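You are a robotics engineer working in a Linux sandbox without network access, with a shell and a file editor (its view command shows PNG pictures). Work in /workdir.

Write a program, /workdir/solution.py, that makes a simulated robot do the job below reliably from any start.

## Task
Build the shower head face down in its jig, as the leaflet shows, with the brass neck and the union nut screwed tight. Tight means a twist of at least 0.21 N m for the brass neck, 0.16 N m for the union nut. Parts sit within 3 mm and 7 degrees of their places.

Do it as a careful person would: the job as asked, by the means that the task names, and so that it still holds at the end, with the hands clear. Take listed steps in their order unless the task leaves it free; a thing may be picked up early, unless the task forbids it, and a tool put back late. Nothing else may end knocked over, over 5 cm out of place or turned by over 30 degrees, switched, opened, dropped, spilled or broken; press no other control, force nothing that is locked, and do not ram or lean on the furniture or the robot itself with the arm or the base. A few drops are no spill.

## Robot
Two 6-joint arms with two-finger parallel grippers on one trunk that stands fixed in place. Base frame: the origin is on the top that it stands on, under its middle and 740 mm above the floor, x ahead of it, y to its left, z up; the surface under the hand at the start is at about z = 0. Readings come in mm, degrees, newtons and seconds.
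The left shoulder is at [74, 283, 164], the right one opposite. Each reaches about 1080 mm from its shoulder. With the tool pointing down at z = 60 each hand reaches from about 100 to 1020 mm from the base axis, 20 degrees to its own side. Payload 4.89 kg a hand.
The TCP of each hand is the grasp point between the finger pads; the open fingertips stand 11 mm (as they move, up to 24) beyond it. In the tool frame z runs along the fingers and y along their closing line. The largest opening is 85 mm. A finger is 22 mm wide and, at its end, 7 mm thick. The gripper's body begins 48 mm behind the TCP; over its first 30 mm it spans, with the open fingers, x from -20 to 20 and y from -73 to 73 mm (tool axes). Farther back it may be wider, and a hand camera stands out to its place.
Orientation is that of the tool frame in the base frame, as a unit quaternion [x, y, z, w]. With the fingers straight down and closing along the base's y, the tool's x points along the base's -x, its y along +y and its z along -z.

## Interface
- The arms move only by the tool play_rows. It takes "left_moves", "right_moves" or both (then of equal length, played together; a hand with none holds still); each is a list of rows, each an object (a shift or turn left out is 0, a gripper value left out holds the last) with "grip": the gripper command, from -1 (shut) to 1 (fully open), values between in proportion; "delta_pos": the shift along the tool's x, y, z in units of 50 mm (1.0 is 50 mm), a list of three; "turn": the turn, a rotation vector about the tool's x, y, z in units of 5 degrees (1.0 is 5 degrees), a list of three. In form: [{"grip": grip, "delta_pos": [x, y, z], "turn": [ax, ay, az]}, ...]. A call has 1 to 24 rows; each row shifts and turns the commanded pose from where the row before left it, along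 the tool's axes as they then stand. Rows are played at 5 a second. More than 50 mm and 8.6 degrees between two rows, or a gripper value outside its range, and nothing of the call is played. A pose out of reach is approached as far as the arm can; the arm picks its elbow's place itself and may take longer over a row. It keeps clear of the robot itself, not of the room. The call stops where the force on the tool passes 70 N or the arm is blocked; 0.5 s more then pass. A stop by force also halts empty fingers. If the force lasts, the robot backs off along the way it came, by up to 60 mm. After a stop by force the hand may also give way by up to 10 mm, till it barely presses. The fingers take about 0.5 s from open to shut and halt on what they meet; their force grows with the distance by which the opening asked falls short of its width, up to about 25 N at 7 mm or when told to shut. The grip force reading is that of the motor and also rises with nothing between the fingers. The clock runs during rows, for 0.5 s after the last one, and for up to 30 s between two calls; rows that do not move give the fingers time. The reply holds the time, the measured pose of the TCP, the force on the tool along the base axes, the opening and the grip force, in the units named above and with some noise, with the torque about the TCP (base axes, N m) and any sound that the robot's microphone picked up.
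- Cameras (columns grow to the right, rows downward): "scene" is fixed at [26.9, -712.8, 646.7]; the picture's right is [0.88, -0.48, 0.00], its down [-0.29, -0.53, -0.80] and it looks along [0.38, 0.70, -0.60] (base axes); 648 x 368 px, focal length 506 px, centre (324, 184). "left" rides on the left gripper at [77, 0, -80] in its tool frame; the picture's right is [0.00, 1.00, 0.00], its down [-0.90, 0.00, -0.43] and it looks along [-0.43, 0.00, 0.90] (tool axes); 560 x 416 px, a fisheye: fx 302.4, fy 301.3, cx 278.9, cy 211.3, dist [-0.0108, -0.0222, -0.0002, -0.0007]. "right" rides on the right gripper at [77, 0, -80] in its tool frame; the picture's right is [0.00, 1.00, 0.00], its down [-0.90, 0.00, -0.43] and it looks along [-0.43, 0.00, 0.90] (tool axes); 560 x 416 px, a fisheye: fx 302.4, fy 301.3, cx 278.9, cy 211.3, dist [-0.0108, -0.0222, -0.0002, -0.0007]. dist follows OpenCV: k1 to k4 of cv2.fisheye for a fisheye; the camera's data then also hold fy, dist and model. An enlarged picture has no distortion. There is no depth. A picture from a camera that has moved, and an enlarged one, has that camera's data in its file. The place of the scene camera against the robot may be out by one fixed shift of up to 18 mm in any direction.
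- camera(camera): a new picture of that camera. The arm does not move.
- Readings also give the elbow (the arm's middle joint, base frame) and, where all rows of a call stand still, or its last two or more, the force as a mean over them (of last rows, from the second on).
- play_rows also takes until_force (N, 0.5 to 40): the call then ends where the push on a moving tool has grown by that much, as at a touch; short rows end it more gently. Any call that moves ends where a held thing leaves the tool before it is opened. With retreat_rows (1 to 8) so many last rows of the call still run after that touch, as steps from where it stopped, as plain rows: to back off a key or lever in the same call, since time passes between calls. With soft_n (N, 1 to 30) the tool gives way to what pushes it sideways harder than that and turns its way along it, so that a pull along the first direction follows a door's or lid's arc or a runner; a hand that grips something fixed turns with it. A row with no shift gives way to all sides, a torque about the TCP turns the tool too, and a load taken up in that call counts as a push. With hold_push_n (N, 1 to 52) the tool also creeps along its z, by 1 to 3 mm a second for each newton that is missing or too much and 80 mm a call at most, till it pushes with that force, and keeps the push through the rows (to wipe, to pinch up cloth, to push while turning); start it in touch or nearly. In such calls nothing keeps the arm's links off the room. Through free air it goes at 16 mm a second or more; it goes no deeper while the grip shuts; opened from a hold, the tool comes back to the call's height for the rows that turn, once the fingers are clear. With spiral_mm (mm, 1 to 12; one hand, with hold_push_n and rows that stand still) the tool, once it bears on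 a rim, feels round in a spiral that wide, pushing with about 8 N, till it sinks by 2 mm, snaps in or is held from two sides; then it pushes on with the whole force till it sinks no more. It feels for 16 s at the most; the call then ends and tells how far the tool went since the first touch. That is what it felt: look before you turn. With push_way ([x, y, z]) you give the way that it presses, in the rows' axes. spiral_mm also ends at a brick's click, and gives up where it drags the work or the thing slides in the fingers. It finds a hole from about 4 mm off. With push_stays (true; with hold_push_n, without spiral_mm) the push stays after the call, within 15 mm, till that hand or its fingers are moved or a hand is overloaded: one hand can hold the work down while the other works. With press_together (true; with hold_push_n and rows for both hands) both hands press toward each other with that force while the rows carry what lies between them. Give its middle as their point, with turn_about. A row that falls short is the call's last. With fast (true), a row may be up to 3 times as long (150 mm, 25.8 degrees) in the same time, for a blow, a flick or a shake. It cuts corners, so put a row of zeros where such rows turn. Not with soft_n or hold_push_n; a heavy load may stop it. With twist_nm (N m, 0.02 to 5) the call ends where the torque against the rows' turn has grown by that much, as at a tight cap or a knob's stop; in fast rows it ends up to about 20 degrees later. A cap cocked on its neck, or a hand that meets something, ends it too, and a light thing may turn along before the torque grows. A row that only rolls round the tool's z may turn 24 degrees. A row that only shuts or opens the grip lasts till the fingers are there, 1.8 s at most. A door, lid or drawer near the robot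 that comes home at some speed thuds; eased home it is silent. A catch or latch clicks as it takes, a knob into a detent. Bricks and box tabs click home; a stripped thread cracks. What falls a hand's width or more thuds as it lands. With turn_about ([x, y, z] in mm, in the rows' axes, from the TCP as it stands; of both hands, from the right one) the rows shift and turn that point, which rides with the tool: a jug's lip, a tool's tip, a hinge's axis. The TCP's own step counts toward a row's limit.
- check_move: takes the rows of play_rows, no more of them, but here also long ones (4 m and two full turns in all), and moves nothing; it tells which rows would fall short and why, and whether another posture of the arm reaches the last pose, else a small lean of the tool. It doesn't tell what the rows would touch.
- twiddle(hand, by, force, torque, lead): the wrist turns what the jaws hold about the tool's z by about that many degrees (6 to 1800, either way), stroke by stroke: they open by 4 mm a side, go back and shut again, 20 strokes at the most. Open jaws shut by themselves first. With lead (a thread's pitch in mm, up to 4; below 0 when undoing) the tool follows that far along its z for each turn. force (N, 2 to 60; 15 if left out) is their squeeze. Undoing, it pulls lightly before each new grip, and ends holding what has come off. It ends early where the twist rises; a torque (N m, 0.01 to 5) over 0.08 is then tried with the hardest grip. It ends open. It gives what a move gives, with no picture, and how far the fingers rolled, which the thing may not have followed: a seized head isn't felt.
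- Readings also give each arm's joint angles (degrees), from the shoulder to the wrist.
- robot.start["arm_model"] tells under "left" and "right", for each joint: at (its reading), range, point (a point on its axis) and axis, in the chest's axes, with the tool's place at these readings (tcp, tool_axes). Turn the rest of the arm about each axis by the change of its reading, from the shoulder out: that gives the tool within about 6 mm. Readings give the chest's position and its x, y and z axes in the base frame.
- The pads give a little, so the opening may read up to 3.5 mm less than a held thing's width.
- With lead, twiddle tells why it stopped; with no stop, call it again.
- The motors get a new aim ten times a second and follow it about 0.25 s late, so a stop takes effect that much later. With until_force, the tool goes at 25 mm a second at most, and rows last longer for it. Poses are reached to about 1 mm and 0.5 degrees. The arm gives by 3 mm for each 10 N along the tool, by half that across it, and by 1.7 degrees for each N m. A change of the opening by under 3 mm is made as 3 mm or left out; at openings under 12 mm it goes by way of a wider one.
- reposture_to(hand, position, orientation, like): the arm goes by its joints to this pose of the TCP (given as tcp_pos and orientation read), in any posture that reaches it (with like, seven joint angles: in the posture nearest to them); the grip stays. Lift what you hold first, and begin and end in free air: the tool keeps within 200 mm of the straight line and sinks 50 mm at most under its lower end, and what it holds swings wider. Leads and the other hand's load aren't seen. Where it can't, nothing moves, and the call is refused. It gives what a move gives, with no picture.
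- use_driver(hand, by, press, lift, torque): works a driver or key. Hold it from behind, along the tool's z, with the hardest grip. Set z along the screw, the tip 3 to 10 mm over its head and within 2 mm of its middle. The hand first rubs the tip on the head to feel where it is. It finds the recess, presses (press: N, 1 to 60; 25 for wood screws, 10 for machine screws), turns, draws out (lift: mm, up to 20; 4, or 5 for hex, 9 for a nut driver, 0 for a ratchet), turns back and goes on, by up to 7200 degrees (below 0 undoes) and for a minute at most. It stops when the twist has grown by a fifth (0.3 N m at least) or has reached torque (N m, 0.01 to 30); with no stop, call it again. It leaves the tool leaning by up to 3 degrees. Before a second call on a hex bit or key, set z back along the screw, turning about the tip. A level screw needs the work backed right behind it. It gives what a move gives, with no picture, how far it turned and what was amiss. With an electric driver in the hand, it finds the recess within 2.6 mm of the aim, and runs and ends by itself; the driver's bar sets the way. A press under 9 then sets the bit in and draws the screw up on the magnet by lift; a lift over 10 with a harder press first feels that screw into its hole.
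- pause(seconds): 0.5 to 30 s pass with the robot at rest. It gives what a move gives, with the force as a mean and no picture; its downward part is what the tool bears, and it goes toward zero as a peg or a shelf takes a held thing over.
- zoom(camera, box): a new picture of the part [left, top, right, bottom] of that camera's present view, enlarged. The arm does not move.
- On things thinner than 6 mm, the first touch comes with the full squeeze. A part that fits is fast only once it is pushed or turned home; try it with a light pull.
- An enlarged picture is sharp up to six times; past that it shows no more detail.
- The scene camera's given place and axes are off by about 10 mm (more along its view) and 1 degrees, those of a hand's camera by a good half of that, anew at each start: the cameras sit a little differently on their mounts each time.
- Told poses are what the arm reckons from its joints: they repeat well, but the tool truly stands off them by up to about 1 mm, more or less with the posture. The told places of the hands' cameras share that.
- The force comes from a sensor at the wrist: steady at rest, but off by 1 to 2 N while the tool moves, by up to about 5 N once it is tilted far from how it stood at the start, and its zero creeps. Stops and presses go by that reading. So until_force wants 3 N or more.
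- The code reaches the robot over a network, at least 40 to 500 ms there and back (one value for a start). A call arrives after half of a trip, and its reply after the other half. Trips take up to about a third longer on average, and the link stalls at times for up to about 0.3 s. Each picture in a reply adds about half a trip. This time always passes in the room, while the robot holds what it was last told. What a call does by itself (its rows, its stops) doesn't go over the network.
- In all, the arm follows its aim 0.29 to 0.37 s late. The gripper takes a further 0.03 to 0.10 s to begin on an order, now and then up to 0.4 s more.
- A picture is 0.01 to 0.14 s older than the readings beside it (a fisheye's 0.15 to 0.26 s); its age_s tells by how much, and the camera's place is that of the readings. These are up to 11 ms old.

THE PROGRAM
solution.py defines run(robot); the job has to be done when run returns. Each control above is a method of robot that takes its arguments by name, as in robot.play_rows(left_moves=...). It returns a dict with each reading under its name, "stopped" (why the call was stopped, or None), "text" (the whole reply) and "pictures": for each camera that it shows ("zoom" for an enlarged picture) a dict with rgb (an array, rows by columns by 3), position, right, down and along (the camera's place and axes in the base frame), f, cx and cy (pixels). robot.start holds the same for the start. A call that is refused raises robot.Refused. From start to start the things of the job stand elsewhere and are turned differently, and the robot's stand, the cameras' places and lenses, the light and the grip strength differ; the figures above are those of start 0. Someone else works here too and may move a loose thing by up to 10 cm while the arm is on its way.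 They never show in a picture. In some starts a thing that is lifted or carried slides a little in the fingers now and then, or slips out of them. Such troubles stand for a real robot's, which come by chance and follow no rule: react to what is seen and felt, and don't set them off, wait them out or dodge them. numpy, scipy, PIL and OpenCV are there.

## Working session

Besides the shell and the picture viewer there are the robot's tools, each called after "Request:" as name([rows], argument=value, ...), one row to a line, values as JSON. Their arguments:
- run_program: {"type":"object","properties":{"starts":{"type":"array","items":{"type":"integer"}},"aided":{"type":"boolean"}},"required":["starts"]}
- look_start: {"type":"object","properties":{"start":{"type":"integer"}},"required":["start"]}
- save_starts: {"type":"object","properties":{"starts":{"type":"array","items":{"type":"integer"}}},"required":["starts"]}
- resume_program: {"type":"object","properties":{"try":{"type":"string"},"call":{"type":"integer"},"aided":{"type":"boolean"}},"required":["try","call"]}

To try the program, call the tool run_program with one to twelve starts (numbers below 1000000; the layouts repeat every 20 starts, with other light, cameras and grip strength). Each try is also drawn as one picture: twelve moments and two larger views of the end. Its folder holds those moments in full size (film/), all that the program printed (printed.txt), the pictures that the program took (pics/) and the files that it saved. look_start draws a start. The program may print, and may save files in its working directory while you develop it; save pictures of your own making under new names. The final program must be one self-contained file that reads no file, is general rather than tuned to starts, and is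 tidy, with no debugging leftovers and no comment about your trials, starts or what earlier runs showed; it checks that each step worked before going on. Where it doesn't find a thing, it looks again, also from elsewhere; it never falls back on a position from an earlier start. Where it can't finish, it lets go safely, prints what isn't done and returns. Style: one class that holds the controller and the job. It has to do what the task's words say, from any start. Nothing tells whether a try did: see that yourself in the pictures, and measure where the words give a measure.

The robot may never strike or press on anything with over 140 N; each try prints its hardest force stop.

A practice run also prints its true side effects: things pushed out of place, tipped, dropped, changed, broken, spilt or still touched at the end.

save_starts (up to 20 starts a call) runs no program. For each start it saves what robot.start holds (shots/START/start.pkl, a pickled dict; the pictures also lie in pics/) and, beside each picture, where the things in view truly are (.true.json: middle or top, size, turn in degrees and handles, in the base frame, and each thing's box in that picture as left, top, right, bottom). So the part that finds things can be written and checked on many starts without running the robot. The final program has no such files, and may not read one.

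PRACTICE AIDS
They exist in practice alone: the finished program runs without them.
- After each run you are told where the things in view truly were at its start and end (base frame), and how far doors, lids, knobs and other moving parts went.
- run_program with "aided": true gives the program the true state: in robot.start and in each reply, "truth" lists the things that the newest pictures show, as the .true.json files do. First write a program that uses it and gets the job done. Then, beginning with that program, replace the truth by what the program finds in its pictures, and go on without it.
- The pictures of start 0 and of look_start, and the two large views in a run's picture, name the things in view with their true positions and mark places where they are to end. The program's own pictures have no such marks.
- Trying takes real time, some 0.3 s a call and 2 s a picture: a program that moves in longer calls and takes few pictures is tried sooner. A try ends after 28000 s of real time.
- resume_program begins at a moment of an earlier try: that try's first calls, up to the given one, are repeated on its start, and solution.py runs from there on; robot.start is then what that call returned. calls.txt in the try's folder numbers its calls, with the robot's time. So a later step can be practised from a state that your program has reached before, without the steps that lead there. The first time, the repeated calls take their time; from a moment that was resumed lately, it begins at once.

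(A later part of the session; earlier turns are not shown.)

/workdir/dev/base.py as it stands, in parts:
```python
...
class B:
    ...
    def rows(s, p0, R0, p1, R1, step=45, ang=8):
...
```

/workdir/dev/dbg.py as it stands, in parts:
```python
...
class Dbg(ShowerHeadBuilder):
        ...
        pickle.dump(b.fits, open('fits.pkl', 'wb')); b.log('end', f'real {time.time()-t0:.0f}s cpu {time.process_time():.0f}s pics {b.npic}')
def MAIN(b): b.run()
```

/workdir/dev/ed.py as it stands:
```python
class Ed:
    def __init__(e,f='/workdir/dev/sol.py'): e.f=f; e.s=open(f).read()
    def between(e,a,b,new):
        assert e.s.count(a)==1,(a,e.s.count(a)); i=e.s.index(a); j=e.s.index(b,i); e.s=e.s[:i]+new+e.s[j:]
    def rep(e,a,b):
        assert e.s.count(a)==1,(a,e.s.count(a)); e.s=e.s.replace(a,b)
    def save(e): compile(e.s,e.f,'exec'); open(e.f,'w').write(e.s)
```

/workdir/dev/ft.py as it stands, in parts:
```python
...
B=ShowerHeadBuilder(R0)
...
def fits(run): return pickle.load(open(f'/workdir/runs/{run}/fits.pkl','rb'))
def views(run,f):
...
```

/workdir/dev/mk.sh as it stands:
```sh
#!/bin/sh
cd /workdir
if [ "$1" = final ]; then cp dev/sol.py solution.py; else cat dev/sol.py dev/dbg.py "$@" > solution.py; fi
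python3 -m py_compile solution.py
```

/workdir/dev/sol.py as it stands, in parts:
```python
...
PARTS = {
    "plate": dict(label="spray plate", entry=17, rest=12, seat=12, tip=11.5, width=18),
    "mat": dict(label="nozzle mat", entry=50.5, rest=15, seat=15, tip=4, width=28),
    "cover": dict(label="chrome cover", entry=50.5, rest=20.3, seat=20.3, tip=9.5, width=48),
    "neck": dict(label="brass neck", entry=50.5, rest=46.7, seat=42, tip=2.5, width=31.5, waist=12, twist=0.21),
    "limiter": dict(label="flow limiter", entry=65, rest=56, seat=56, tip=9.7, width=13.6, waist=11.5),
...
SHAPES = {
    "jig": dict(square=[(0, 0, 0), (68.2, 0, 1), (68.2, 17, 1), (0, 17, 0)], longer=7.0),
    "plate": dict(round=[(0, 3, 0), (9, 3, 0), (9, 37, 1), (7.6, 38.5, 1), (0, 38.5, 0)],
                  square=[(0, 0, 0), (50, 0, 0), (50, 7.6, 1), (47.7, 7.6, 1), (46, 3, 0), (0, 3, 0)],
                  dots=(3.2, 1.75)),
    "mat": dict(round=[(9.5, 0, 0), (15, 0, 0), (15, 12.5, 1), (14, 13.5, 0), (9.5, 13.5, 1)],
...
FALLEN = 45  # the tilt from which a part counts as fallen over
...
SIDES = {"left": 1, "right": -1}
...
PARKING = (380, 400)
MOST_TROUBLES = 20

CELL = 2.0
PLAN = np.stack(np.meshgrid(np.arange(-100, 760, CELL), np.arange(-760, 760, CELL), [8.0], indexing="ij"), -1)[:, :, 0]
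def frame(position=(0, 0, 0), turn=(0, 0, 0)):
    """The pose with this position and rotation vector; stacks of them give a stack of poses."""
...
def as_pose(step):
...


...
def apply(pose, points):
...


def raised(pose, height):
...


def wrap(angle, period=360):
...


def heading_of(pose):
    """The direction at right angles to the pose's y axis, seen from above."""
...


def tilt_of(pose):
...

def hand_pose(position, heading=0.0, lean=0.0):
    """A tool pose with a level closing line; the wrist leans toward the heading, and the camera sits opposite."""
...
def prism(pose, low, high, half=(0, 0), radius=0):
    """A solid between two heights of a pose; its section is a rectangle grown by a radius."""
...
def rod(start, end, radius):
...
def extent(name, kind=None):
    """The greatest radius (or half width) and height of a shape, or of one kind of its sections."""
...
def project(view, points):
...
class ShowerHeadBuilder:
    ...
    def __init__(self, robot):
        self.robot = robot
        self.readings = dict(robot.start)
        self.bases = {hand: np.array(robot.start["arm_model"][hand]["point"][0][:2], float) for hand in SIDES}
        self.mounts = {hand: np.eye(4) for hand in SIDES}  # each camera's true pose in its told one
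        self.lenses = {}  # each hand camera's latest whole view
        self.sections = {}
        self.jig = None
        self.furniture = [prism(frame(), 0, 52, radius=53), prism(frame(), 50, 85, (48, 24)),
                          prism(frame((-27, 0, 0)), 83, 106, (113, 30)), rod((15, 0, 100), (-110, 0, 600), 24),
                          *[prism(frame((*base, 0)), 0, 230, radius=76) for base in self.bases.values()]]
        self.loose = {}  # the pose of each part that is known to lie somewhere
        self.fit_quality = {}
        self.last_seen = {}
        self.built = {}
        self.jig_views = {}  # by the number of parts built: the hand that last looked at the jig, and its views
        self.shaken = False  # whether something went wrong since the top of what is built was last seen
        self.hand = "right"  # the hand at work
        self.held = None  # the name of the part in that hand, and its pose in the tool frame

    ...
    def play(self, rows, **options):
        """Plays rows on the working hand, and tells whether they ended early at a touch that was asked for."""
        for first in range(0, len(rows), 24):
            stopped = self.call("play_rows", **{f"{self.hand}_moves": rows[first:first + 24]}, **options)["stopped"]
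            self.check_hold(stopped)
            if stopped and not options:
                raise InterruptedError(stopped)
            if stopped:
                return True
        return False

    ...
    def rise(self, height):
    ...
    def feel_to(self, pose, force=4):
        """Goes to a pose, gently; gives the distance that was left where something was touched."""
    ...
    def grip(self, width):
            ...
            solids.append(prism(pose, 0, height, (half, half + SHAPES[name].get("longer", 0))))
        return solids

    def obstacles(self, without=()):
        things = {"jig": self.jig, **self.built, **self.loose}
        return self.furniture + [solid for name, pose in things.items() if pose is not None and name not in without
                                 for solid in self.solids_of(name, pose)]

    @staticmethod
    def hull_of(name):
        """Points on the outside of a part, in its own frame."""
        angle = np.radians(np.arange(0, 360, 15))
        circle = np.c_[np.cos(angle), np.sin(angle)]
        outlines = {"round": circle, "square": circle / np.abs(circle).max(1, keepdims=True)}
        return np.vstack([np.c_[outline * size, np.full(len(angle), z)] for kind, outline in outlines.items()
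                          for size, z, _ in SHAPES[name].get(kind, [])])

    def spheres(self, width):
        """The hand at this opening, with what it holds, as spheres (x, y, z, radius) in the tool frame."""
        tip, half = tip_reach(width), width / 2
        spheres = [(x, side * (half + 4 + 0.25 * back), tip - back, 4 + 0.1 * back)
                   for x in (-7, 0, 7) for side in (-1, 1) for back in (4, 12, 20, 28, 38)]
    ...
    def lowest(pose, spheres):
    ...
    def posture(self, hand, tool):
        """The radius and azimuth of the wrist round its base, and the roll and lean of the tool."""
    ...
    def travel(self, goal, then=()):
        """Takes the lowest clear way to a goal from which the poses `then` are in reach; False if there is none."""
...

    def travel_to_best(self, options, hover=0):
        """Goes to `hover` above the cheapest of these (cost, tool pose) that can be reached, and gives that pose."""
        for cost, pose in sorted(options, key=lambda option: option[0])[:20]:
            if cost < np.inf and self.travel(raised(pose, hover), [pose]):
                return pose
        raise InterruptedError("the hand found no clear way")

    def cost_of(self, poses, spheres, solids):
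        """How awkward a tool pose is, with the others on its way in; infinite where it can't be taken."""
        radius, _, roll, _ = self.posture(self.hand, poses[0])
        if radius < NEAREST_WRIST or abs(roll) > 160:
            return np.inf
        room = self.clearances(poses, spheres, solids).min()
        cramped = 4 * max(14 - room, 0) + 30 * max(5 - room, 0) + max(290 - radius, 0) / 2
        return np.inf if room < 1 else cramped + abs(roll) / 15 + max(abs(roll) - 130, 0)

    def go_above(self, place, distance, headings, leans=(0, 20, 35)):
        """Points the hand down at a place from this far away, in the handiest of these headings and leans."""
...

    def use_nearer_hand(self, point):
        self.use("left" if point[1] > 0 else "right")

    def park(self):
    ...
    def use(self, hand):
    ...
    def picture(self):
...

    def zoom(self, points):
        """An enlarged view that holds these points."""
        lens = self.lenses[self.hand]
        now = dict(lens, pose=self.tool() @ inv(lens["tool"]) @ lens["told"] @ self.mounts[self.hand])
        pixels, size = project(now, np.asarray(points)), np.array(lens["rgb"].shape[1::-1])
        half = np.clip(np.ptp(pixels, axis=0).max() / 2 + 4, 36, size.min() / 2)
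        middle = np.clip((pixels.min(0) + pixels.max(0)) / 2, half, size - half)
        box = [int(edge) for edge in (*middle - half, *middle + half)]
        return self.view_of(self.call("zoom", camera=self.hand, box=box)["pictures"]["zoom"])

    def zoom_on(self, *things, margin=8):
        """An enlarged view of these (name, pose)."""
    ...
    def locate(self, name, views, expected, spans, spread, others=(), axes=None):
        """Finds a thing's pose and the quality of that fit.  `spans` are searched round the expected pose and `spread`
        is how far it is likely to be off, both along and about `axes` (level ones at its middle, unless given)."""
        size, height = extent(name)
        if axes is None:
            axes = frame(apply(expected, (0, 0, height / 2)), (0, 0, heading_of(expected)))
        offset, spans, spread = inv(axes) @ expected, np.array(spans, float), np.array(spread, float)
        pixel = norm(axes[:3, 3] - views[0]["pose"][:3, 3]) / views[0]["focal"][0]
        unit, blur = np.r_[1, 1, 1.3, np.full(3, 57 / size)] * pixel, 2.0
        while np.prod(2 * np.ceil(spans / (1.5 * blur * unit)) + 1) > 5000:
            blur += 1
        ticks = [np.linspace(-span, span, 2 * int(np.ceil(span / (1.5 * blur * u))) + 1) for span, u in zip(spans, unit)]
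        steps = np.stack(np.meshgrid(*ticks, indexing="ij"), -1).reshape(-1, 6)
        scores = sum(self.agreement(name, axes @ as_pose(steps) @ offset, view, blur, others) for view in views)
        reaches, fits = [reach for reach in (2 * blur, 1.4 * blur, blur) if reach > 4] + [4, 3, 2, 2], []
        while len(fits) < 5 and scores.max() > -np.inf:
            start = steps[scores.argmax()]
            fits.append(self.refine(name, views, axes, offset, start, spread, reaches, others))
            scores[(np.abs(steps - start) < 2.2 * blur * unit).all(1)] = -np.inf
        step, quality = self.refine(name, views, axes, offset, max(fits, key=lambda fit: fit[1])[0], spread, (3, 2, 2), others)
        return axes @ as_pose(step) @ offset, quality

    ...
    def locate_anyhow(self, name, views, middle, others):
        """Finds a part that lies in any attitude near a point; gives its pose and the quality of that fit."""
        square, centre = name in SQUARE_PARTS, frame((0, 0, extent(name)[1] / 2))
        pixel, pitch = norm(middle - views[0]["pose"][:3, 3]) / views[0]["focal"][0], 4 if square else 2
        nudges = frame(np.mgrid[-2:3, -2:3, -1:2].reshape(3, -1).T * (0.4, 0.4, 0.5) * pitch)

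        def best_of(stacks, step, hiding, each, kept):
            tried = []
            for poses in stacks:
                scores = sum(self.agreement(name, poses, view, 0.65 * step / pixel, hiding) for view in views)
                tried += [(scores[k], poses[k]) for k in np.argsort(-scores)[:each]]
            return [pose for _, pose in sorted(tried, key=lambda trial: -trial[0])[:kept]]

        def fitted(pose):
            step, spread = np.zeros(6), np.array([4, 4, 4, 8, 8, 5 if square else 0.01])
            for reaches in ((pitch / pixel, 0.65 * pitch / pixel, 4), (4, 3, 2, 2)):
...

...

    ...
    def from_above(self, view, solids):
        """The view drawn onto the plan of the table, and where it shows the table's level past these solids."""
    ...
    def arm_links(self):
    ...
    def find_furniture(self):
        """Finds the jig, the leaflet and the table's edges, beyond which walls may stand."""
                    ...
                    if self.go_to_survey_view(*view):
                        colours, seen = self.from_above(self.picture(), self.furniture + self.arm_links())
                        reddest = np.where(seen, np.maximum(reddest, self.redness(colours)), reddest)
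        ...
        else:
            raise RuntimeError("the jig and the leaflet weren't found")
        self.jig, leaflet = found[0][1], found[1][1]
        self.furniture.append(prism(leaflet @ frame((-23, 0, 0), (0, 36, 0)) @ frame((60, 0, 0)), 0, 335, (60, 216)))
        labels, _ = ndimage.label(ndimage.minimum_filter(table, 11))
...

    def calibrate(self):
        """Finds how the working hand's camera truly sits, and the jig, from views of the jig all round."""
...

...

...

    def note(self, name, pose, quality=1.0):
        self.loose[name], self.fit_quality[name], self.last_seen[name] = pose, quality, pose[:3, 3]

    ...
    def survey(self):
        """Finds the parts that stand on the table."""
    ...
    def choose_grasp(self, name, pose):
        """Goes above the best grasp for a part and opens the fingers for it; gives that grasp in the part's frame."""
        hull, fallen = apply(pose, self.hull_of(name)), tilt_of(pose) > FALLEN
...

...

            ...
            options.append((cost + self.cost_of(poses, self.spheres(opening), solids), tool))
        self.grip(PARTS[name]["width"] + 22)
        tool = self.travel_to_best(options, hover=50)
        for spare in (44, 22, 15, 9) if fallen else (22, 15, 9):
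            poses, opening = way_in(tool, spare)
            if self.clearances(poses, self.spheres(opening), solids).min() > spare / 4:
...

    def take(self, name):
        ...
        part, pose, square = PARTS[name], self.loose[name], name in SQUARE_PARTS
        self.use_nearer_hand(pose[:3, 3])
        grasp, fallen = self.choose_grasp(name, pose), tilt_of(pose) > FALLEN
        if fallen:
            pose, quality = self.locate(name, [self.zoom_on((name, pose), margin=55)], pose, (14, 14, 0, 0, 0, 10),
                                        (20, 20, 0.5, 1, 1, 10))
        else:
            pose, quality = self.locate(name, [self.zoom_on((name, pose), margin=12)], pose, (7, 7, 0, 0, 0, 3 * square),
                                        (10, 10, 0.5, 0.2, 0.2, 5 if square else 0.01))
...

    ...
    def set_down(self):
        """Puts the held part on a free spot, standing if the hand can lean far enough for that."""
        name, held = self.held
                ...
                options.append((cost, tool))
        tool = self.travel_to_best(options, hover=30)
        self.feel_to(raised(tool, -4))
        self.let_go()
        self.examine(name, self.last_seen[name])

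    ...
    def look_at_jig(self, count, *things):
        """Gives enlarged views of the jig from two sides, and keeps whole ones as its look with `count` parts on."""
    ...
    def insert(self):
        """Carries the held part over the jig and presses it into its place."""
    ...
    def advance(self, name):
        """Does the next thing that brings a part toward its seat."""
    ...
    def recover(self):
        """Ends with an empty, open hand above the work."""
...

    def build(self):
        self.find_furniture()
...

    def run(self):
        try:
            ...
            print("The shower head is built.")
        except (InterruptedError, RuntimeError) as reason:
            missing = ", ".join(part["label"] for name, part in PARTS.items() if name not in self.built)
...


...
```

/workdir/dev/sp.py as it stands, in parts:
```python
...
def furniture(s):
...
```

View /workdir/tmp/m.png

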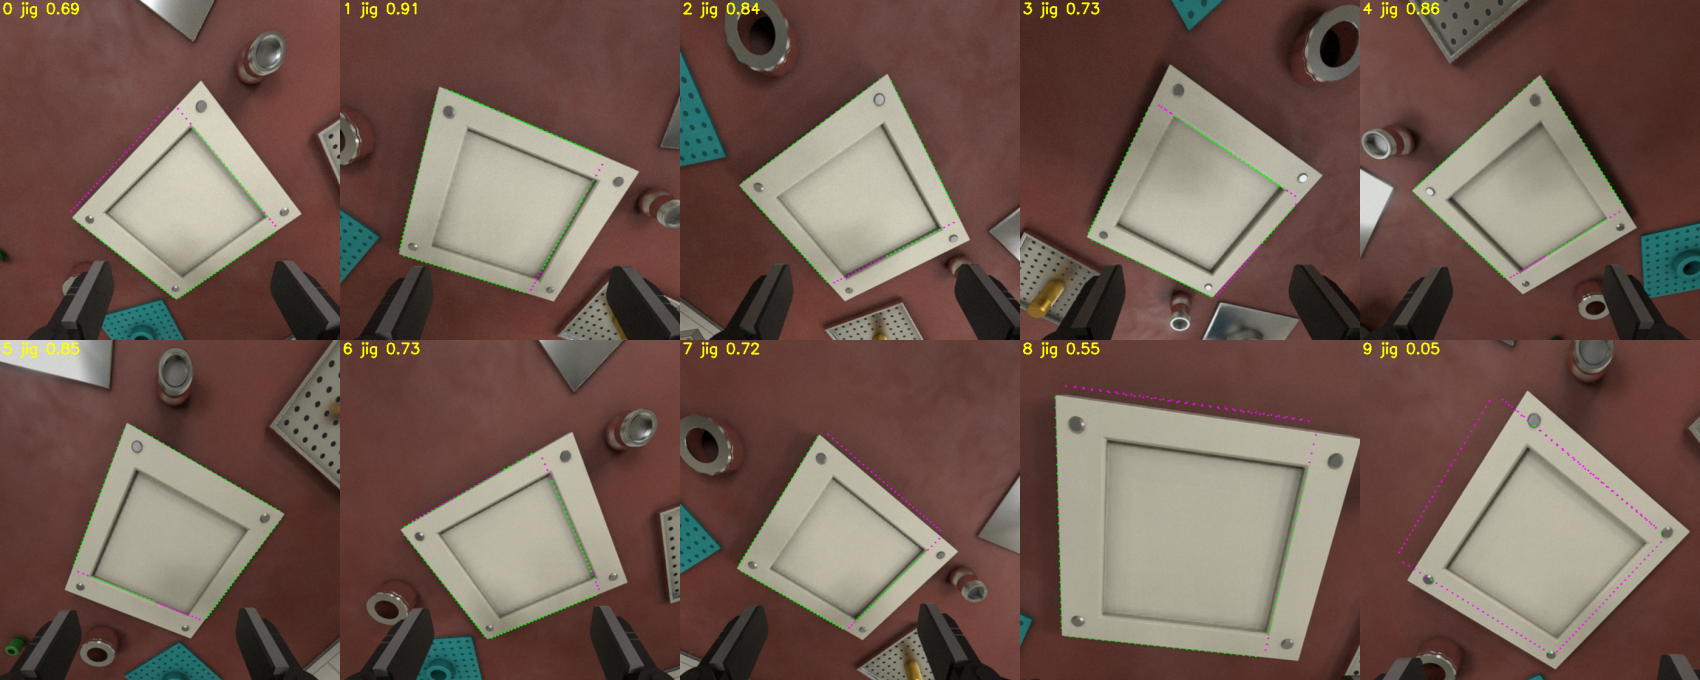

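```bash
cd /workdir && cat > tmp/jig.py <<'EOF'
import sys; sys.path.insert(0,'/workdir/dev')
from anyt import *
for run in sorted(os.path.basename(r) for r in glob.glob('/workdir/runs/02[156]*'))[int(sys.argv[1])::2]:
    F=[f for f in fits(run)[:12] if f['name']=='jig' and f['spans'][0]==13]; rows=[]
    for f in F:
        vs=views(run,f); e=f['expected']; e=frame(e[:3,3],(0,0,wrap(heading_of(e),90)))
        rows.append([B.locate('jig',vs,e@frame(turn=(0,0,t)),(15,15,20,0,0,0),(20,20,20,2,2,5))[1] for t in(0,90)])
    r=np.array(rows); print(run,'true',' '.join('%.2f'%x for x in r[:,0]),'| turned',' '.join('%.2f'%x for x in r[:,1]),'| means %.2f %.2f'%(r[:4,0].mean(),r[:4,1].mean()),flush=True)
EOF
(OMP_NUM_THREADS=1 python3 tmp/jig.py 0 > tmp/b0.txt &  OMP_NUM_THREADS=1 python3 tmp/jig.py 1 > tmp/b1.txt; wait); cat tmp/b0.txt tmp/b1.txt | sed 's/0\././g'
```

```text
021_start0 true .99 .99 .99 .99 .99 .99 .93 .99 | turned .82 .91 .85 .86 .86 .85 .75 .89 | means .99 .86
021_start2 true .80 .91 .81 .99 .99 .99 .99 .99 | turned .76 .58 .83 .86 .84 .83 .90 .84 | means .88 .76
021_start6 true .96 .93 .99 .99 .99 .99 .99 .99 | turned .91 .79 .84 .84 .86 .84 .87 .85 | means .97 .84
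025_start12 true .99 .97 .99 .99 .99 .97 .99 .99 | turned .88 .92 .86 .83 .86 .83 .86 .89 | means .99 .87
025_start3 true .99 .99 .99 .99 .99 .99 .99 .99 | turned .89 .93 .84 .71 .88 .86 .90 .87 | means .99 .84
026_start23 true .99 .95 .99 .99 .99 .99 .87 .98 | turned .89 .91 .84 .85 .86 .85 .75 .88 | means .98 .87
026_start28 true .99 .84 .99 .99 .99 .98 .99 .99 | turned .86 .80 .86 .84 .85 .83 .89 .84 | means .95 .84
026_start31 true .99 .79 .99 .99 .99 .99 .99 .99 | turned .89 .75 .87 .85 .88 .83 .82 .90 | means .94 .84
026_start34 true .99 .87 .99 .99 .99 .99 .99 .99 | turned .89 .86 .85 .85 .86 .84 .85 .87 | means .96 .86
026_start36 true .99 .82 .99 .99 .99 .99 .96 .99 | turned .86 .70 .88 .83 .86 .85 .76 .90 | means .95 .82
021_start18 true .99 .83 .99 .96 .99 .91 .99 .92 | turned .87 .80 .86 .89 .89 .84 .90 .90 | means .94 .86
021_start4 true .99 .98 .99 .99 .99 .99 .99 .99 | turned .85 .93 .84 .84 .87 .86 .79 .86 | means .99 .86
021_start9 true .99 .98 .99 .99 .99 .99 .99 .99 | turned .88 .84 .86 .83 .87 .84 .79 .87 | means .99 .85
025_start17 true .99 .94 .99 .97 .99 .97 .99 .95 | turned .70 .72 .70 .67 .88 .87 .92 .91 | means .97 .70
025_start7 true .99 .85 .99 .99 .99 .99 .99 .99 | turned .89 .82 .86 .85 .86 .84 .90 .88 | means .96 .85
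026_start25 true .99 .99 .99 .99 .99 .99 .99 .99 | turned .88 .81 .84 .84 .87 .85 .81 .88 | means .99 .84
026_start30 true .99 .80 .99 .99 .99 .99 .99 .99 | turned .86 .75 .86 .84 .87 .83 .90 .90 | means .94 .83
026_start33 true .99 .87 .99 .99 .99 .99 .99 .99 | turned .90 .84 .86 .86 .86 .84 .87 .87 | means .96 .86
026_start35 true .99 .98 .99 .88 .99 .97 .99 .99 | turned .85 .93 .87 .87 .85 .83 .85 .90 | means .96 .88
026_start39 true .99 .91 .99 .99 .99 .99 .99 .99 | turned .86 .85 .88 .84 .87 .87 .92 .90 | means .97 .86
```

```bash
cd /workdir && cat > tmp/e.py <<'EOF'
import sys; sys.path.insert(0,'dev')
from ed import Ed
e=Ed()
e.between('    def calibrate(self):','    def note(self','''    def jig_fits(self):
        """Views of the jig from all round, and its pose in each.  Being nearly square, it is tried both ways round."""
        views, pairs = [], []
        bearing = self.bearing(self.hand, *self.posture(self.hand, hand_pose(self.jig[:3, 3]))[:2])
        for heading, height in ((-100, 110), (-35, 110), (30, 110), (95, 110), (0, 180), (60, 180), (-60, 180)):
            with suppress(InterruptedError):
                self.go_above(self.jig[:3, 3], height, bearing + heading + np.array([0, -15, 15]))
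                view = self.zoom_on(("jig", self.jig), margin=24)
                pair = [self.locate("jig", [view], self.jig @ frame(turn=(0, 0, turn)), (16, 16, 20, 0, 0, 0),
                                    (20, 20, 20, 2, 2, 5)) for turn in (0, 90)]
                if max(quality for _, quality in pair) > 0.7:
                    views.append(view)
                    pairs.append(pair)
            if len(views) == 4:
                return views, [pose for pose, _ in max(zip(*pairs), key=lambda fits: sum(fit[1] for fit in fits))]
        raise InterruptedError("the jig wasn't seen well enough")

    def calibrate(self):
        """Finds how the working hand's camera truly sits, and where the jig is."""
        views, fits = self.jig_fits()
        jig = frame(self.jig[:3, 3], (0, 0, heading_of(fits[0])))
        (half, height), longer = extent("jig"), SHAPES["jig"]["longer"]
        corners = np.array([(x * half, y * (half + longer), height) for x in (-1, 1) for y in (-1, 1)])

        def gaps(mount, shift):
            return np.ravel([(project(dict(view, pose=view["told"] @ mount), apply(jig @ shift, corners))
                              - project(view, apply(fit, corners))) * self.pixel_size(view, fit[:3, 3])
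                             for view, fit in zip(views, fits)])

        def misfit(unknown):
            likely = (6, 6, 10, 0.7, 0.7, 0.7, 50, 50, 0.7, 0.15, 0.15, 20)
            return np.r_[gaps(*as_pose(unknown.reshape(2, 6))) / 0.5, unknown / likely]

        mount, shift = as_pose(least_squares(misfit, np.zeros(12), loss="soft_l1").x.reshape(2, 6))
        if np.median(np.abs(gaps(mount, shift))) > 0.8:
            raise InterruptedError("the views of the jig don't agree")
        self.mounts[self.hand] = mount
        self.jig = jig @ frame(shift[:3, 3] * (1, 1, 0), (0, 0, heading_of(shift)))

''')
e.rep('''        pixel = norm(axes[:3, 3] - views[0]["pose"][:3, 3]) / views[0]["focal"][0]
        unit, blur = np.r_[1, 1, 1.3, np.full(3, 57 / size)] * pixel, 2.0
''','''        unit, blur = np.r_[1, 1, 1.3, np.full(3, 57 / size)] * self.pixel_size(views[0], axes[:3, 3]), 2.0
''')
e.rep('''norm(middle - views[0]["pose"][:3, 3]) / views[0]["focal"][0], 4 if square else 2''','''self.pixel_size(views[0], middle), 4 if square else 2''')
e.rep('''    def zoom(self, points):
''','''    @staticmethod
    def pixel_size(view, point):
        return norm(point - view["pose"][:3, 3]) / view["focal"][0]

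    def zoom(self, points):
''')
e.rep('''            raise RuntimeError("the jig and the leaflet weren't found")''','''            raise InterruptedError("the jig and the leaflet weren't found")''')
e.rep('''margin=12)], pose, (7, 7, 0, 0, 0, 3 * square),''','''margin=16)], pose, (11, 11, 0, 0, 0, 3 * square),''')
e.rep('''        self.furniture = [prism(frame(), 0, 52, radius=53), prism(frame(), 50, 85, (48, 24)),
                          prism(frame((-27, 0, 0)), 83, 106, (113, 30)), rod((15, 0, 100), (-110, 0, 600), 24),
                          *[prism(frame((*base, 0)), 0, 230, radius=76) for base in self.bases.values()]]
''','''        self.body = [prism(frame(), 0, 52, radius=53), prism(frame(), 50, 85, (48, 24)),
                     prism(frame((-27, 0, 0)), 83, 106, (113, 30)), rod((15, 0, 100), (-110, 0, 600), 24),
                     *[prism(frame((*base, 0)), 0, 230, radius=76) for base in self.bases.values()]]
        self.furniture = self.body  # later also the leaflet and the walls
''')
e.rep('self.from_above(self.picture(), self.furniture + self.arm_links())','self.from_above(self.picture(), self.body + self.arm_links())')
e.between('        self.furniture.append(prism(leaflet','    def jig_fits','''        board = prism(leaflet @ frame((-23, 0, 0), (0, 36, 0)) @ frame((60, 0, 0)), 0, 335, (60, 216))
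        labels, _ = ndimage.label(ndimage.minimum_filter(table, 11))
        top = PLAN[labels == np.bincount(labels[labels > 0]).argmax()]
        walls = ((top[:, 0].max() + 1010, 0, 0), (0, top[:, 1].min() - 1010, 0), (0, top[:, 1].max() + 1010, 0))
        self.furniture = self.body + [board] + [prism(frame(wall), 0, 280, (1000, 1000)) for wall in walls]

''')
e.between('    def build(self):','    def run(self):','''    def prepare(self):
        self.find_furniture()
        for hand in sorted(SIDES, key=lambda hand: hand != self.hand):
            self.use(hand)
            self.calibrate()
        self.look_at_jig(0)
        self.survey()

    def build(self):
        troubles, tidy = 0, True
        for _ in range(MOST_STEPS):
            name = next((name for name in PARTS if name not in self.built), None)
            if name is None:
                return
            try:
                if not tidy:
                    self.recover()
                tidy = True
                if not self.jig_views:
                    self.prepare()
                self.advance(name)
            except InterruptedError as trouble:
                print(f"At the {PARTS[name]['label']}: {trouble}.")
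                troubles, tidy, self.shaken = troubles + 1, False, True
                if troubles > MOST_TROUBLES:
                    break
        raise RuntimeError("too many tries went wrong")

''')
e.rep('MOST_TROUBLES = 20\n','MOST_STEPS = 120\nMOST_TROUBLES = 20\n')
e.save()
EOF
python3 tmp/e.py; cat > tmp/cal.py <<'EOF'
import sys; sys.path.insert(0,'/workdir/dev')
from anyt import *
import sol
med=np.median; seen=[]
for run in sorted(os.path.basename(r) for r in glob.glob('/workdir/runs/02[156]*')):
    F=[f for f in fits(run)[:12] if f['name']=='jig' and f['spans'][0]==13]; out=run
    for G in (F[:4],F[4:8]):
        B.jig=G[0]['expected']; B.jig_fits=lambda:([f['views'][0] for f in G],[f['pose'] for f in G])
        sol.np.median=lambda x:(seen.append(med(x)),med(x))[1]
        try: B.calibrate(); out+=' %.2f %s h%.1f'%(seen[-1],B.jig[:2,3],heading_of(B.jig))
        except InterruptedError: out+=' %.2f REFUSED'%seen[-1]
    print(out)
EOF
python3 tmp/cal.py; grep -h -A8 measure_twist runs/026*/log.txt | grep -- "-> 0\.\|-> -" | awk '{printf "%s ", $NF}'
```

```text
021_start0 0.09 [329.9  -1.1] h0.2 0.03 [330.4  -0. ] h0.0
021_start18 0.08 [280.  -99.1] h0.7 0.08 [279.9 -99.4] h0.4
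021_start2 0.07 [180.4  50.7] h-0.0 0.11 [179.8  51.5] h-0.3
021_start4 0.09 [330.2   0.1] h0.0 0.07 [329.7   0.6] h-0.0
021_start6 0.09 [279.5  48.9] h-0.0 0.06 [280.   49.3] h-0.3
021_start9 0.08 [329.9 -51. ] h-0.1 0.04 [330.4 -50.2] h-0.3
025_start12 0.07 [ 329.1 -100.5] h-0.3 0.07 [ 329.6 -100.5] h-0.1
025_start17 0.06 [329.5 -49.9] h0.2 0.07 [329.7 -50.7] h-0.6
025_start3 0.08 [330.6   1.3] h0.2 0.10 [329.7   1. ] h0.1
025_start7 0.06 [330.1 -50.1] h-0.6 0.07 [330.6 -49.6] h-0.2
026_start23 3.24 REFUSED 1.95 REFUSED
026_start25 0.08 [279.8   0.5] h-0.4 0.08 [280.2  -0.1] h-0.3
026_start28 0.06 [280.8 -98.6] h-0.3 0.04 [279.9 -99.4] h0.9
026_start30 0.03 [329.8 -99.7] h0.5 0.05 [ 329.6 -100.5] h0.2
026_start31 0.07 [331.2 -49.2] h-0.1 0.07 [329.7 -49.1] h0.4
026_start33 0.06 [330.    0.9] h0.8 0.04 [330.1   1.1] h0.4
026_start34 0.11 [331.1  -0.6] h0.2 0.08 [330.7   0.1] h-0.0
026_start35 0.06 [ 330.6 -100. ] h0.5 0.08 [ 331.1 -100.2] h0.0
026_start36 0.08 [330.8 -49.7] h0.6 0.05 [330.8 -49.3] h0.3
026_start39 0.09 [ 330.1 -100.7] h0.2 0.07 [ 330.4 -100.3] h-0.0
0.360 0.260 0.340 0.250 0.340 0.260 0.290 0.240 0.260 0.280 0.560 0.270 0.330 0.260 0.280 0.500 0.380 0.290 
```

View /workdir/runs/026_start25/film.png

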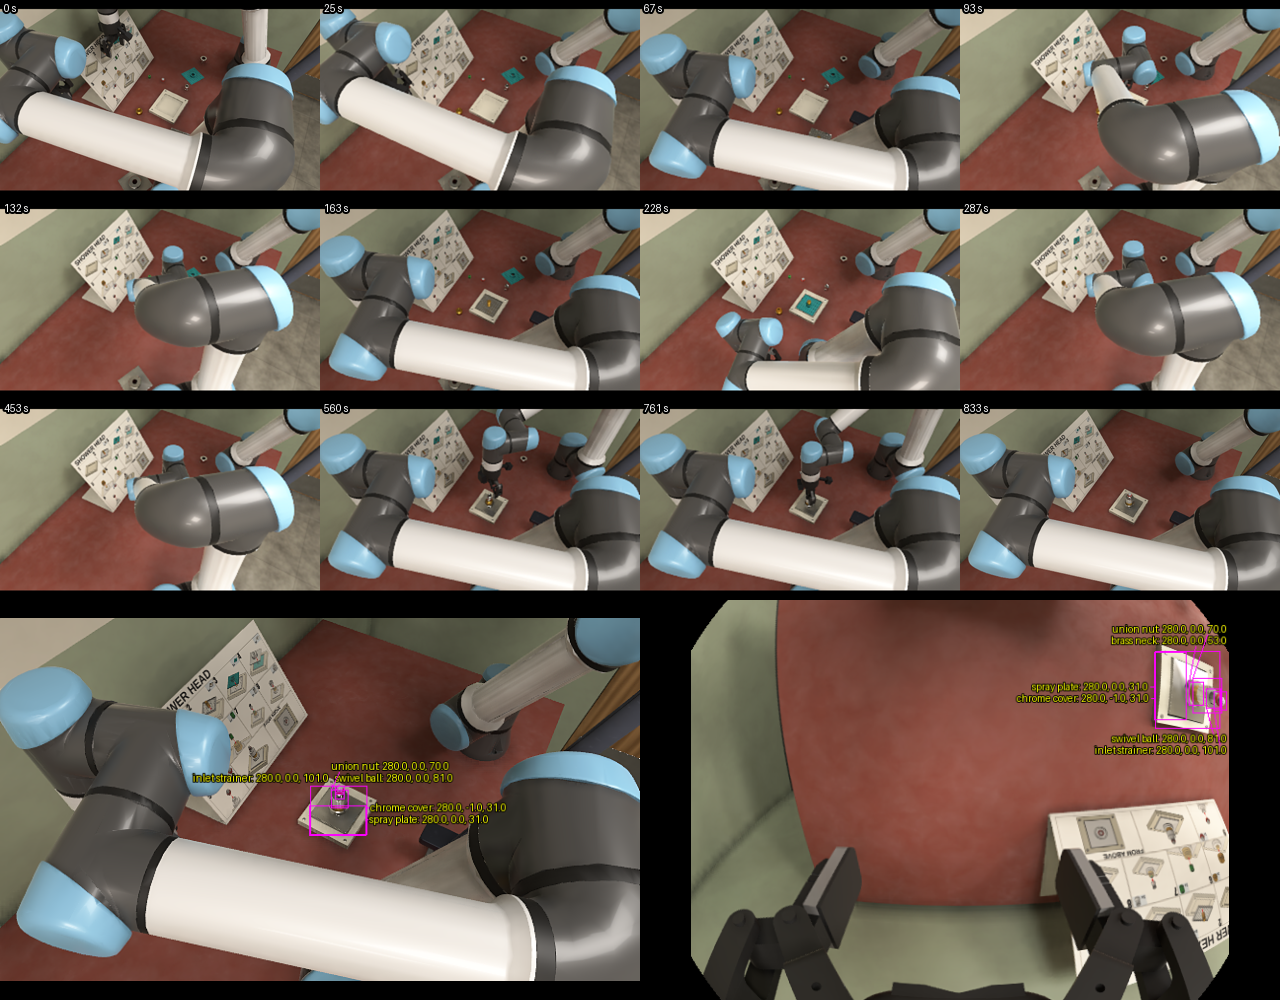

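```bash
cd /workdir && ls runs/026_start25 runs/026_start25/film | head -50 | tr '\n' ' '; ls start0 start0/pics; grep -h -i "heard" runs/026*/log.txt | sed 's/.*heard/heard/' | sort | uniq -c | head
```

```text
runs/026_start25: calls.txt film film.png fits.pkl log.txt pics printed.txt solution.py state101.pkl state138.pkl state163.pkl state196.pkl state229.pkl state252.pkl state288.pkl state320.pkl state343.pkl state379.pkl state402.pkl state437.pkl state70.pkl  runs/026_start25/film: 00_0s.png 01_25s.png 02_67s.png 03_93s.png 04_132s.png 05_163s.png 06_228s.png 07_287s.png 08_453s.png 09_560s.png 10_761s.png 11_833s.png start0:
pics

start0/pics:
000_left.json
000_left.png
000_right.json
000_right.png
000_scene.json
000_scene.png
```

```bash
cd /workdir && cat > tmp/e.py <<'EOF'
import sys; sys.path.insert(0,'dev')
from ed import Ed
e=Ed()
e.between('    def travel_to_best(','    def cost_of(','''    def try_travel(self, options, hover=0):
        """Goes to `hover` above the cheapest of these (cost, tool pose) that can be reached; gives that pose, if any."""
        for cost, pose in sorted(options, key=lambda option: option[0])[:20]:
            if cost < np.inf and self.travel(raised(pose, hover), [pose]):
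                return pose
        return None

    def travel_to_best(self, options):
        if (pose := self.try_travel(options)) is None:
            raise InterruptedError("the hand found no clear way")
        return pose

''')
e.rep('''        self.grip(PARTS[name]["width"] + 22)
        tool = self.travel_to_best(options, hover=50)
''','''        self.grip(PARTS[name]["width"] + 22)
        if (tool := self.try_travel(options, hover=50)) is None:
            return None
''')
e.rep('''        """Goes above the best grasp for a part and opens the fingers for it; gives that grasp in the part's frame."""''',
'''        """Goes above the best grasp for a part, if any, and opens the fingers; gives that grasp in the part's frame."""''')
e.rep('''        self.use_nearer_hand(pose[:3, 3])
        grasp, fallen = self.choose_grasp(name, pose), tilt_of(pose) > FALLEN
        if fallen:
''','''        for hand in self.hands_by_nearness(pose[:3, 3]):
            self.use(hand)
            if (grasp := self.choose_grasp(name, pose)) is not None:
                break
        else:
            del self.loose[name]
            raise InterruptedError("neither hand can get at it")
        if fallen := tilt_of(pose) > FALLEN:
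''')
e.rep('''    def use_nearer_hand(self, point):
        self.use("left" if point[1] > 0 else "right")
''','''    @staticmethod
    def hands_by_nearness(point):
        return sorted(SIDES, key=lambda hand: -SIDES[hand] * point[1])

    def use_nearer_hand(self, point):
        self.use(self.hands_by_nearness(point)[0])
''')
e.rep('''        tool = self.travel_to_best(options, hover=30)
        self.feel_to(raised(tool, -4))
''','''        self.try_travel(options, hover=30)
        self.feel_to(raised(self.tool(), -4 - self.lowest(self.tool(), spheres)))
''')
e.rep('''        """Puts the held part on a free spot, standing if the hand can lean far enough for that."""''',
'''        """Puts the held part on a free spot, standing if the hand can lean far enough; with no way to one, right here."""''')
e.rep('''        except (InterruptedError, RuntimeError) as reason:''','''        except Exception as reason:''')
e.save()
e=Ed('/workdir/dev/dbg.py')
e.rep("def MAIN(b): b.run()","""_build = Dbg.build
def _b(s):
    try: _build(s)
    except Exception: traceback.print_exc(file=LOG); raise
Dbg.build = _b
def MAIN(b): b.run()""")
e.save()
EOF
python3 tmp/e.py; grep -n "state\|take " runs/026_start25/log.txt | sed 's/  */ /g' | tail -14 | tr '\n' ' '; cat > dev/m4.py <<'EOF'
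# practice only: pushes hard on parts that are in place
RESUME=('026_start25',288)
def MAIN(b):
    inspect=b.inspect
    def pushing(name):
        inspect(name)
        if name not in('limiter','strainer','ball'): return
        top=b.loose[name][2,3]+extent(name)[1]; z0=b.loose.pop(name)
        b.grip(0); b.go_above(z0[:3,3]*(1,1,0),top+25+15,range(0,360,15),leans=[0]); b.feel_to(raised(b.tool(),-25))
        for n in (5,15,30,48,5): b.play([{}]*10,hold_push_n=n)
        b.rise(40); inspect(name)
    b.inspect=pushing
    b.run()
EOF
dev/mk.sh dev/m4.py
```

```text
124:[ 472.1] state 252 125:[ 472.1] take left limiter 143:[ 524.8] state 288 144:[ 524.8] state 288 145:[ 524.8] take right ball 161:[ 566.6] state 320 162:[ 566.6] state 320 163:[ 566.6] take right nut 174:[ 604.0] state 343 175:[ 604.0] take right nut 191:[ 657.7] state 379 203:[ 776.6] state 402 204:[ 776.6] take right strainer 220:[ 822.2] state 437 
```

```bash
cd /workdir && sed -i "s/,288)/,252)/" dev/m4.py && dev/mk.sh dev/m4.py
```

```text
(no output)
```

Request:
resume_program(try="026_start25", call=252, aided=true)

```text
start 25: the program ran to its end; ended at 925 s after 241 calls; force stops 0; side effects: none; picture: runs/027_start25/film.png
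truly, at the start (base frame, mm): spray plate middle [154.0, 137.0, 19.0], turned 99.0 degrees; nozzle mat middle [268.0, -244.0, 7.0], turned 64.0 degrees; chrome cover middle [215.0, 382.0, 11.0], turned 69.0 degrees; flow limiter middle [463.0, -110.0, 9.0], turned -138.0 degrees; swivel ball middle [255.0, -142.0, 17.0], turned 37.0 degrees; inlet strainer middle [390.0, -129.0, 10.0], turned -41.0 degrees; brass neck middle [386.0, 102.0, 12.0], turned -77.0 degrees; union nut middle [267.0, -377.0, 13.0], turned 124.0 degrees; shower head leaflet middle [603.0, -34.0, 133.0], turned -86.0 degrees
truly, at the end (base frame, mm): spray plate middle [280.0, 0.0, 31.0], turned 90.0 degrees; nozzle mat middle [280.0, 0.0, 22.0], turned 89.0 degrees; chrome cover middle [280.0, 0.0, 31.0], turned -1.0 degrees; flow limiter middle [280.0, 0.0, 64.0], turned -116.0 degrees; swivel ball middle [280.0, 1.0, 81.0], turned 58.0 degrees; inlet strainer middle [281.0, 1.0, 101.0], turned -12.0 degrees; brass neck middle [280.0, 0.0, 53.0], turned -121.0 degrees; union nut middle [280.0, 0.0, 70.0], turned -154.0 degrees
The shower head is built.
```

```bash
cd /workdir && grep "hold_push_n.: \(5\|30\|48\)}\|fit#.* \(limiter\|ball\|strainer\).*280" runs/027_start25/log.txt | sed "s/  */ /g; s/play_rows//; s/ M \[[^]]*\].*//; s/ d \[[^]]*\]//" | cut -c1-130
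```

```text
[ 500.5] fit#2 limiter q0.73 [279.9 -0.6 77.6] h29.7 t0.4 TRUE [280.0, -1.0, 86.0] z[78.0, 95.0] y-108.0 t0
[ 525.0] fit#6 limiter q0.73 [280.7 0.1 55.4] h-0.3 t0.5 TRUE [280.0, 0.0, 64.0] z[56.0, 73.0] y-108.0 t0
[ 536.3]  {'hold_push_n': 5} tcp[280.7 0.4 97.1] F [-0.8, -1.0, 4.0]
[ 542.0]  {'hold_push_n': 30} tcp[280.9 0.6 96.7] F [-5.0, -6.2, 29.7]
[ 545.0]  {'hold_push_n': 48} tcp[281.2 0.8 96.5] F [-8.4, -10.1, 47.8]
[ 547.8]  {'hold_push_n': 5} tcp[280.9 0.9 97.2] F [-0.3, -0.7, 3.6]
[ 557.8] fit#9 limiter q0.73 [280.8 0.2 55.3] h-0.3 t0.8 TRUE [281.0, 1.0, 64.0] z[56.0, 73.0] y-108.0 t0
[ 576.2] fit#12 ball q0.65 [279.6 0.2 84.5] h29.6 t0.5 TRUE [280.0, 0.0, 101.0] z[85.0, 118.0] y67.0 t1
[ 601.5] fit#16 ball q0.62 [280.8 0.1 64.8] h-0.3 t0.4 TRUE [280.0, 0.0, 81.0] z[65.0, 98.0] y67.0 t0
[ 612.2]  {'hold_push_n': 5} tcp[281. 0.3 122.3] F [-1.6, -1.1, 6.5]
[ 618.0]  {'hold_push_n': 30} tcp[281.3 0.6 122.1] F [-6.2, -5.8, 29.9]
[ 620.9]  {'hold_push_n': 48} tcp[281.3 0.7 121.9] F [-7.3, -8.8, 49.5]
[ 623.8]  {'hold_push_n': 5} tcp[280.9 0.4 122.3] F [-1.1, -0.2, 3.9]
[ 633.5] fit#19 ball q0.58 [280.4 0.3 64.5] h-0.3 t0.3 TRUE [280.0, 0.0, 81.0] z[65.0, 98.0] y67.0 t0
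[ 860.5] fit#36 strainer q0.52 [279.4 -0. 109.4] h30.0 t0.6 TRUE [280.0, -1.0, 120.0] z[110.0, 130.0] y-11.0 t1
[ 881.6] fit#40 strainer q0.71 [280.4 -0.4 90.6] h-0.3 t0.5 TRUE [280.0, 0.0, 101.0] z[91.0, 111.0] y-12.0 t0
[ 892.7]  {'hold_push_n': 5} tcp[280.5 -0.2 134.9] F [-0.6, -0.7, 4.1]
[ 898.5]  {'hold_push_n': 30} tcp[280.9 0.4 134.6] F [-3.1, -5.0, 31.3]
[ 901.4]  {'hold_push_n': 48} tcp[281.2 0.9 134.4] F [-4.2, -7.2, 47.7]
[ 904.3]  {'hold_push_n': 5} tcp[280.6 0.6 135. ] F [1.0, 0.0, 6.0]
[ 913.8] fit#43 strainer q0.72 [280.7 0.3 90.6] h-0.3 t0.3 TRUE [281.0, 1.0, 101.0] z[91.0, 111.0] y-12.0 t0
```

```bash
cd /workdir && awk 'length>120 {print NR": "$0}' dev/sol.py; python3 -m pyflakes dev/sol.py 2>&1 | head
```

```text
338:             wrist = self.bases[self.hand] + radius * np.array([np.cos(np.radians(azimuth)), np.sin(np.radians(azimuth))])
343:         up, down = (np.arange(0, over[2, 3] - end[2, 3], 20) for end, over in ((start, crossing[0]), (goal, crossing[-1])))
370:         """Goes to `hover` above the cheapest of these (cost, tool pose) that can be reached; gives that pose, if any."""
485:             pieces.append(np.c_[start + np.outer(np.linspace(0.04, 0.96, count), way), np.tile(way / norm(way), (count, 1))])
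557:         """Pulls the pose axes @ step @ offset onto the pictures' edges; gives the step and the share of outline found."""
587:         ticks = [np.linspace(-span, span, 2 * int(np.ceil(span / (1.5 * blur * u))) + 1) for span, u in zip(spans, unit)]
595:         step, quality = self.refine(name, views, axes, offset, max(fits, key=lambda fit: fit[1])[0], spread, (3, 2, 2), others)
612:                 (ground.take(cells[:, None] + np.int32(np.round(points[:, :2] / CELL)) @ (ground.shape[1], 1), mode="clip")
654:             corners = np.vstack([apply(pose, np.c_[section, np.full(len(circle), z)]) for z in np.linspace(-1, 1, 9) * half[2]])
713:             for half, headings, behind in (((68, 75), range(-90, 90, 5), False), ((20, 210), np.arange(-30, 31, 1.5), True)):
832:             heights = np.maximum(heights, (distance(points * (1, 1, 0) + (0, 0, level), [solid]) < 0) * (level + solid[1][2]))
943:             ways += [(middle, along + turn, lean, aside) for turn in (-90, 90) for lean in (0, 30) for aside in (-7, 0, 7)]
991:             pose, quality = self.locate(name, [self.zoom_on((name, pose), margin=16)], pose, (11, 11, 0, 0, 0, 3 * square),
1031:         """Puts the held part on a free spot, standing if the hand can lean far enough; with no way to one, right here."""
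1037:         spots = spots[(spots[:, 1] * SIDES[self.hand] > 15) & (norm(spots[:, :2] - self.bases[self.hand], axis=1) > 310)]
1046:                 cost, (x, y, z) = costs[k] + self.cost_of([tool, raised(tool, 45)], spheres, solids), (tool @ held)[:3, 2]
python3.13: No module named pyflakes
```

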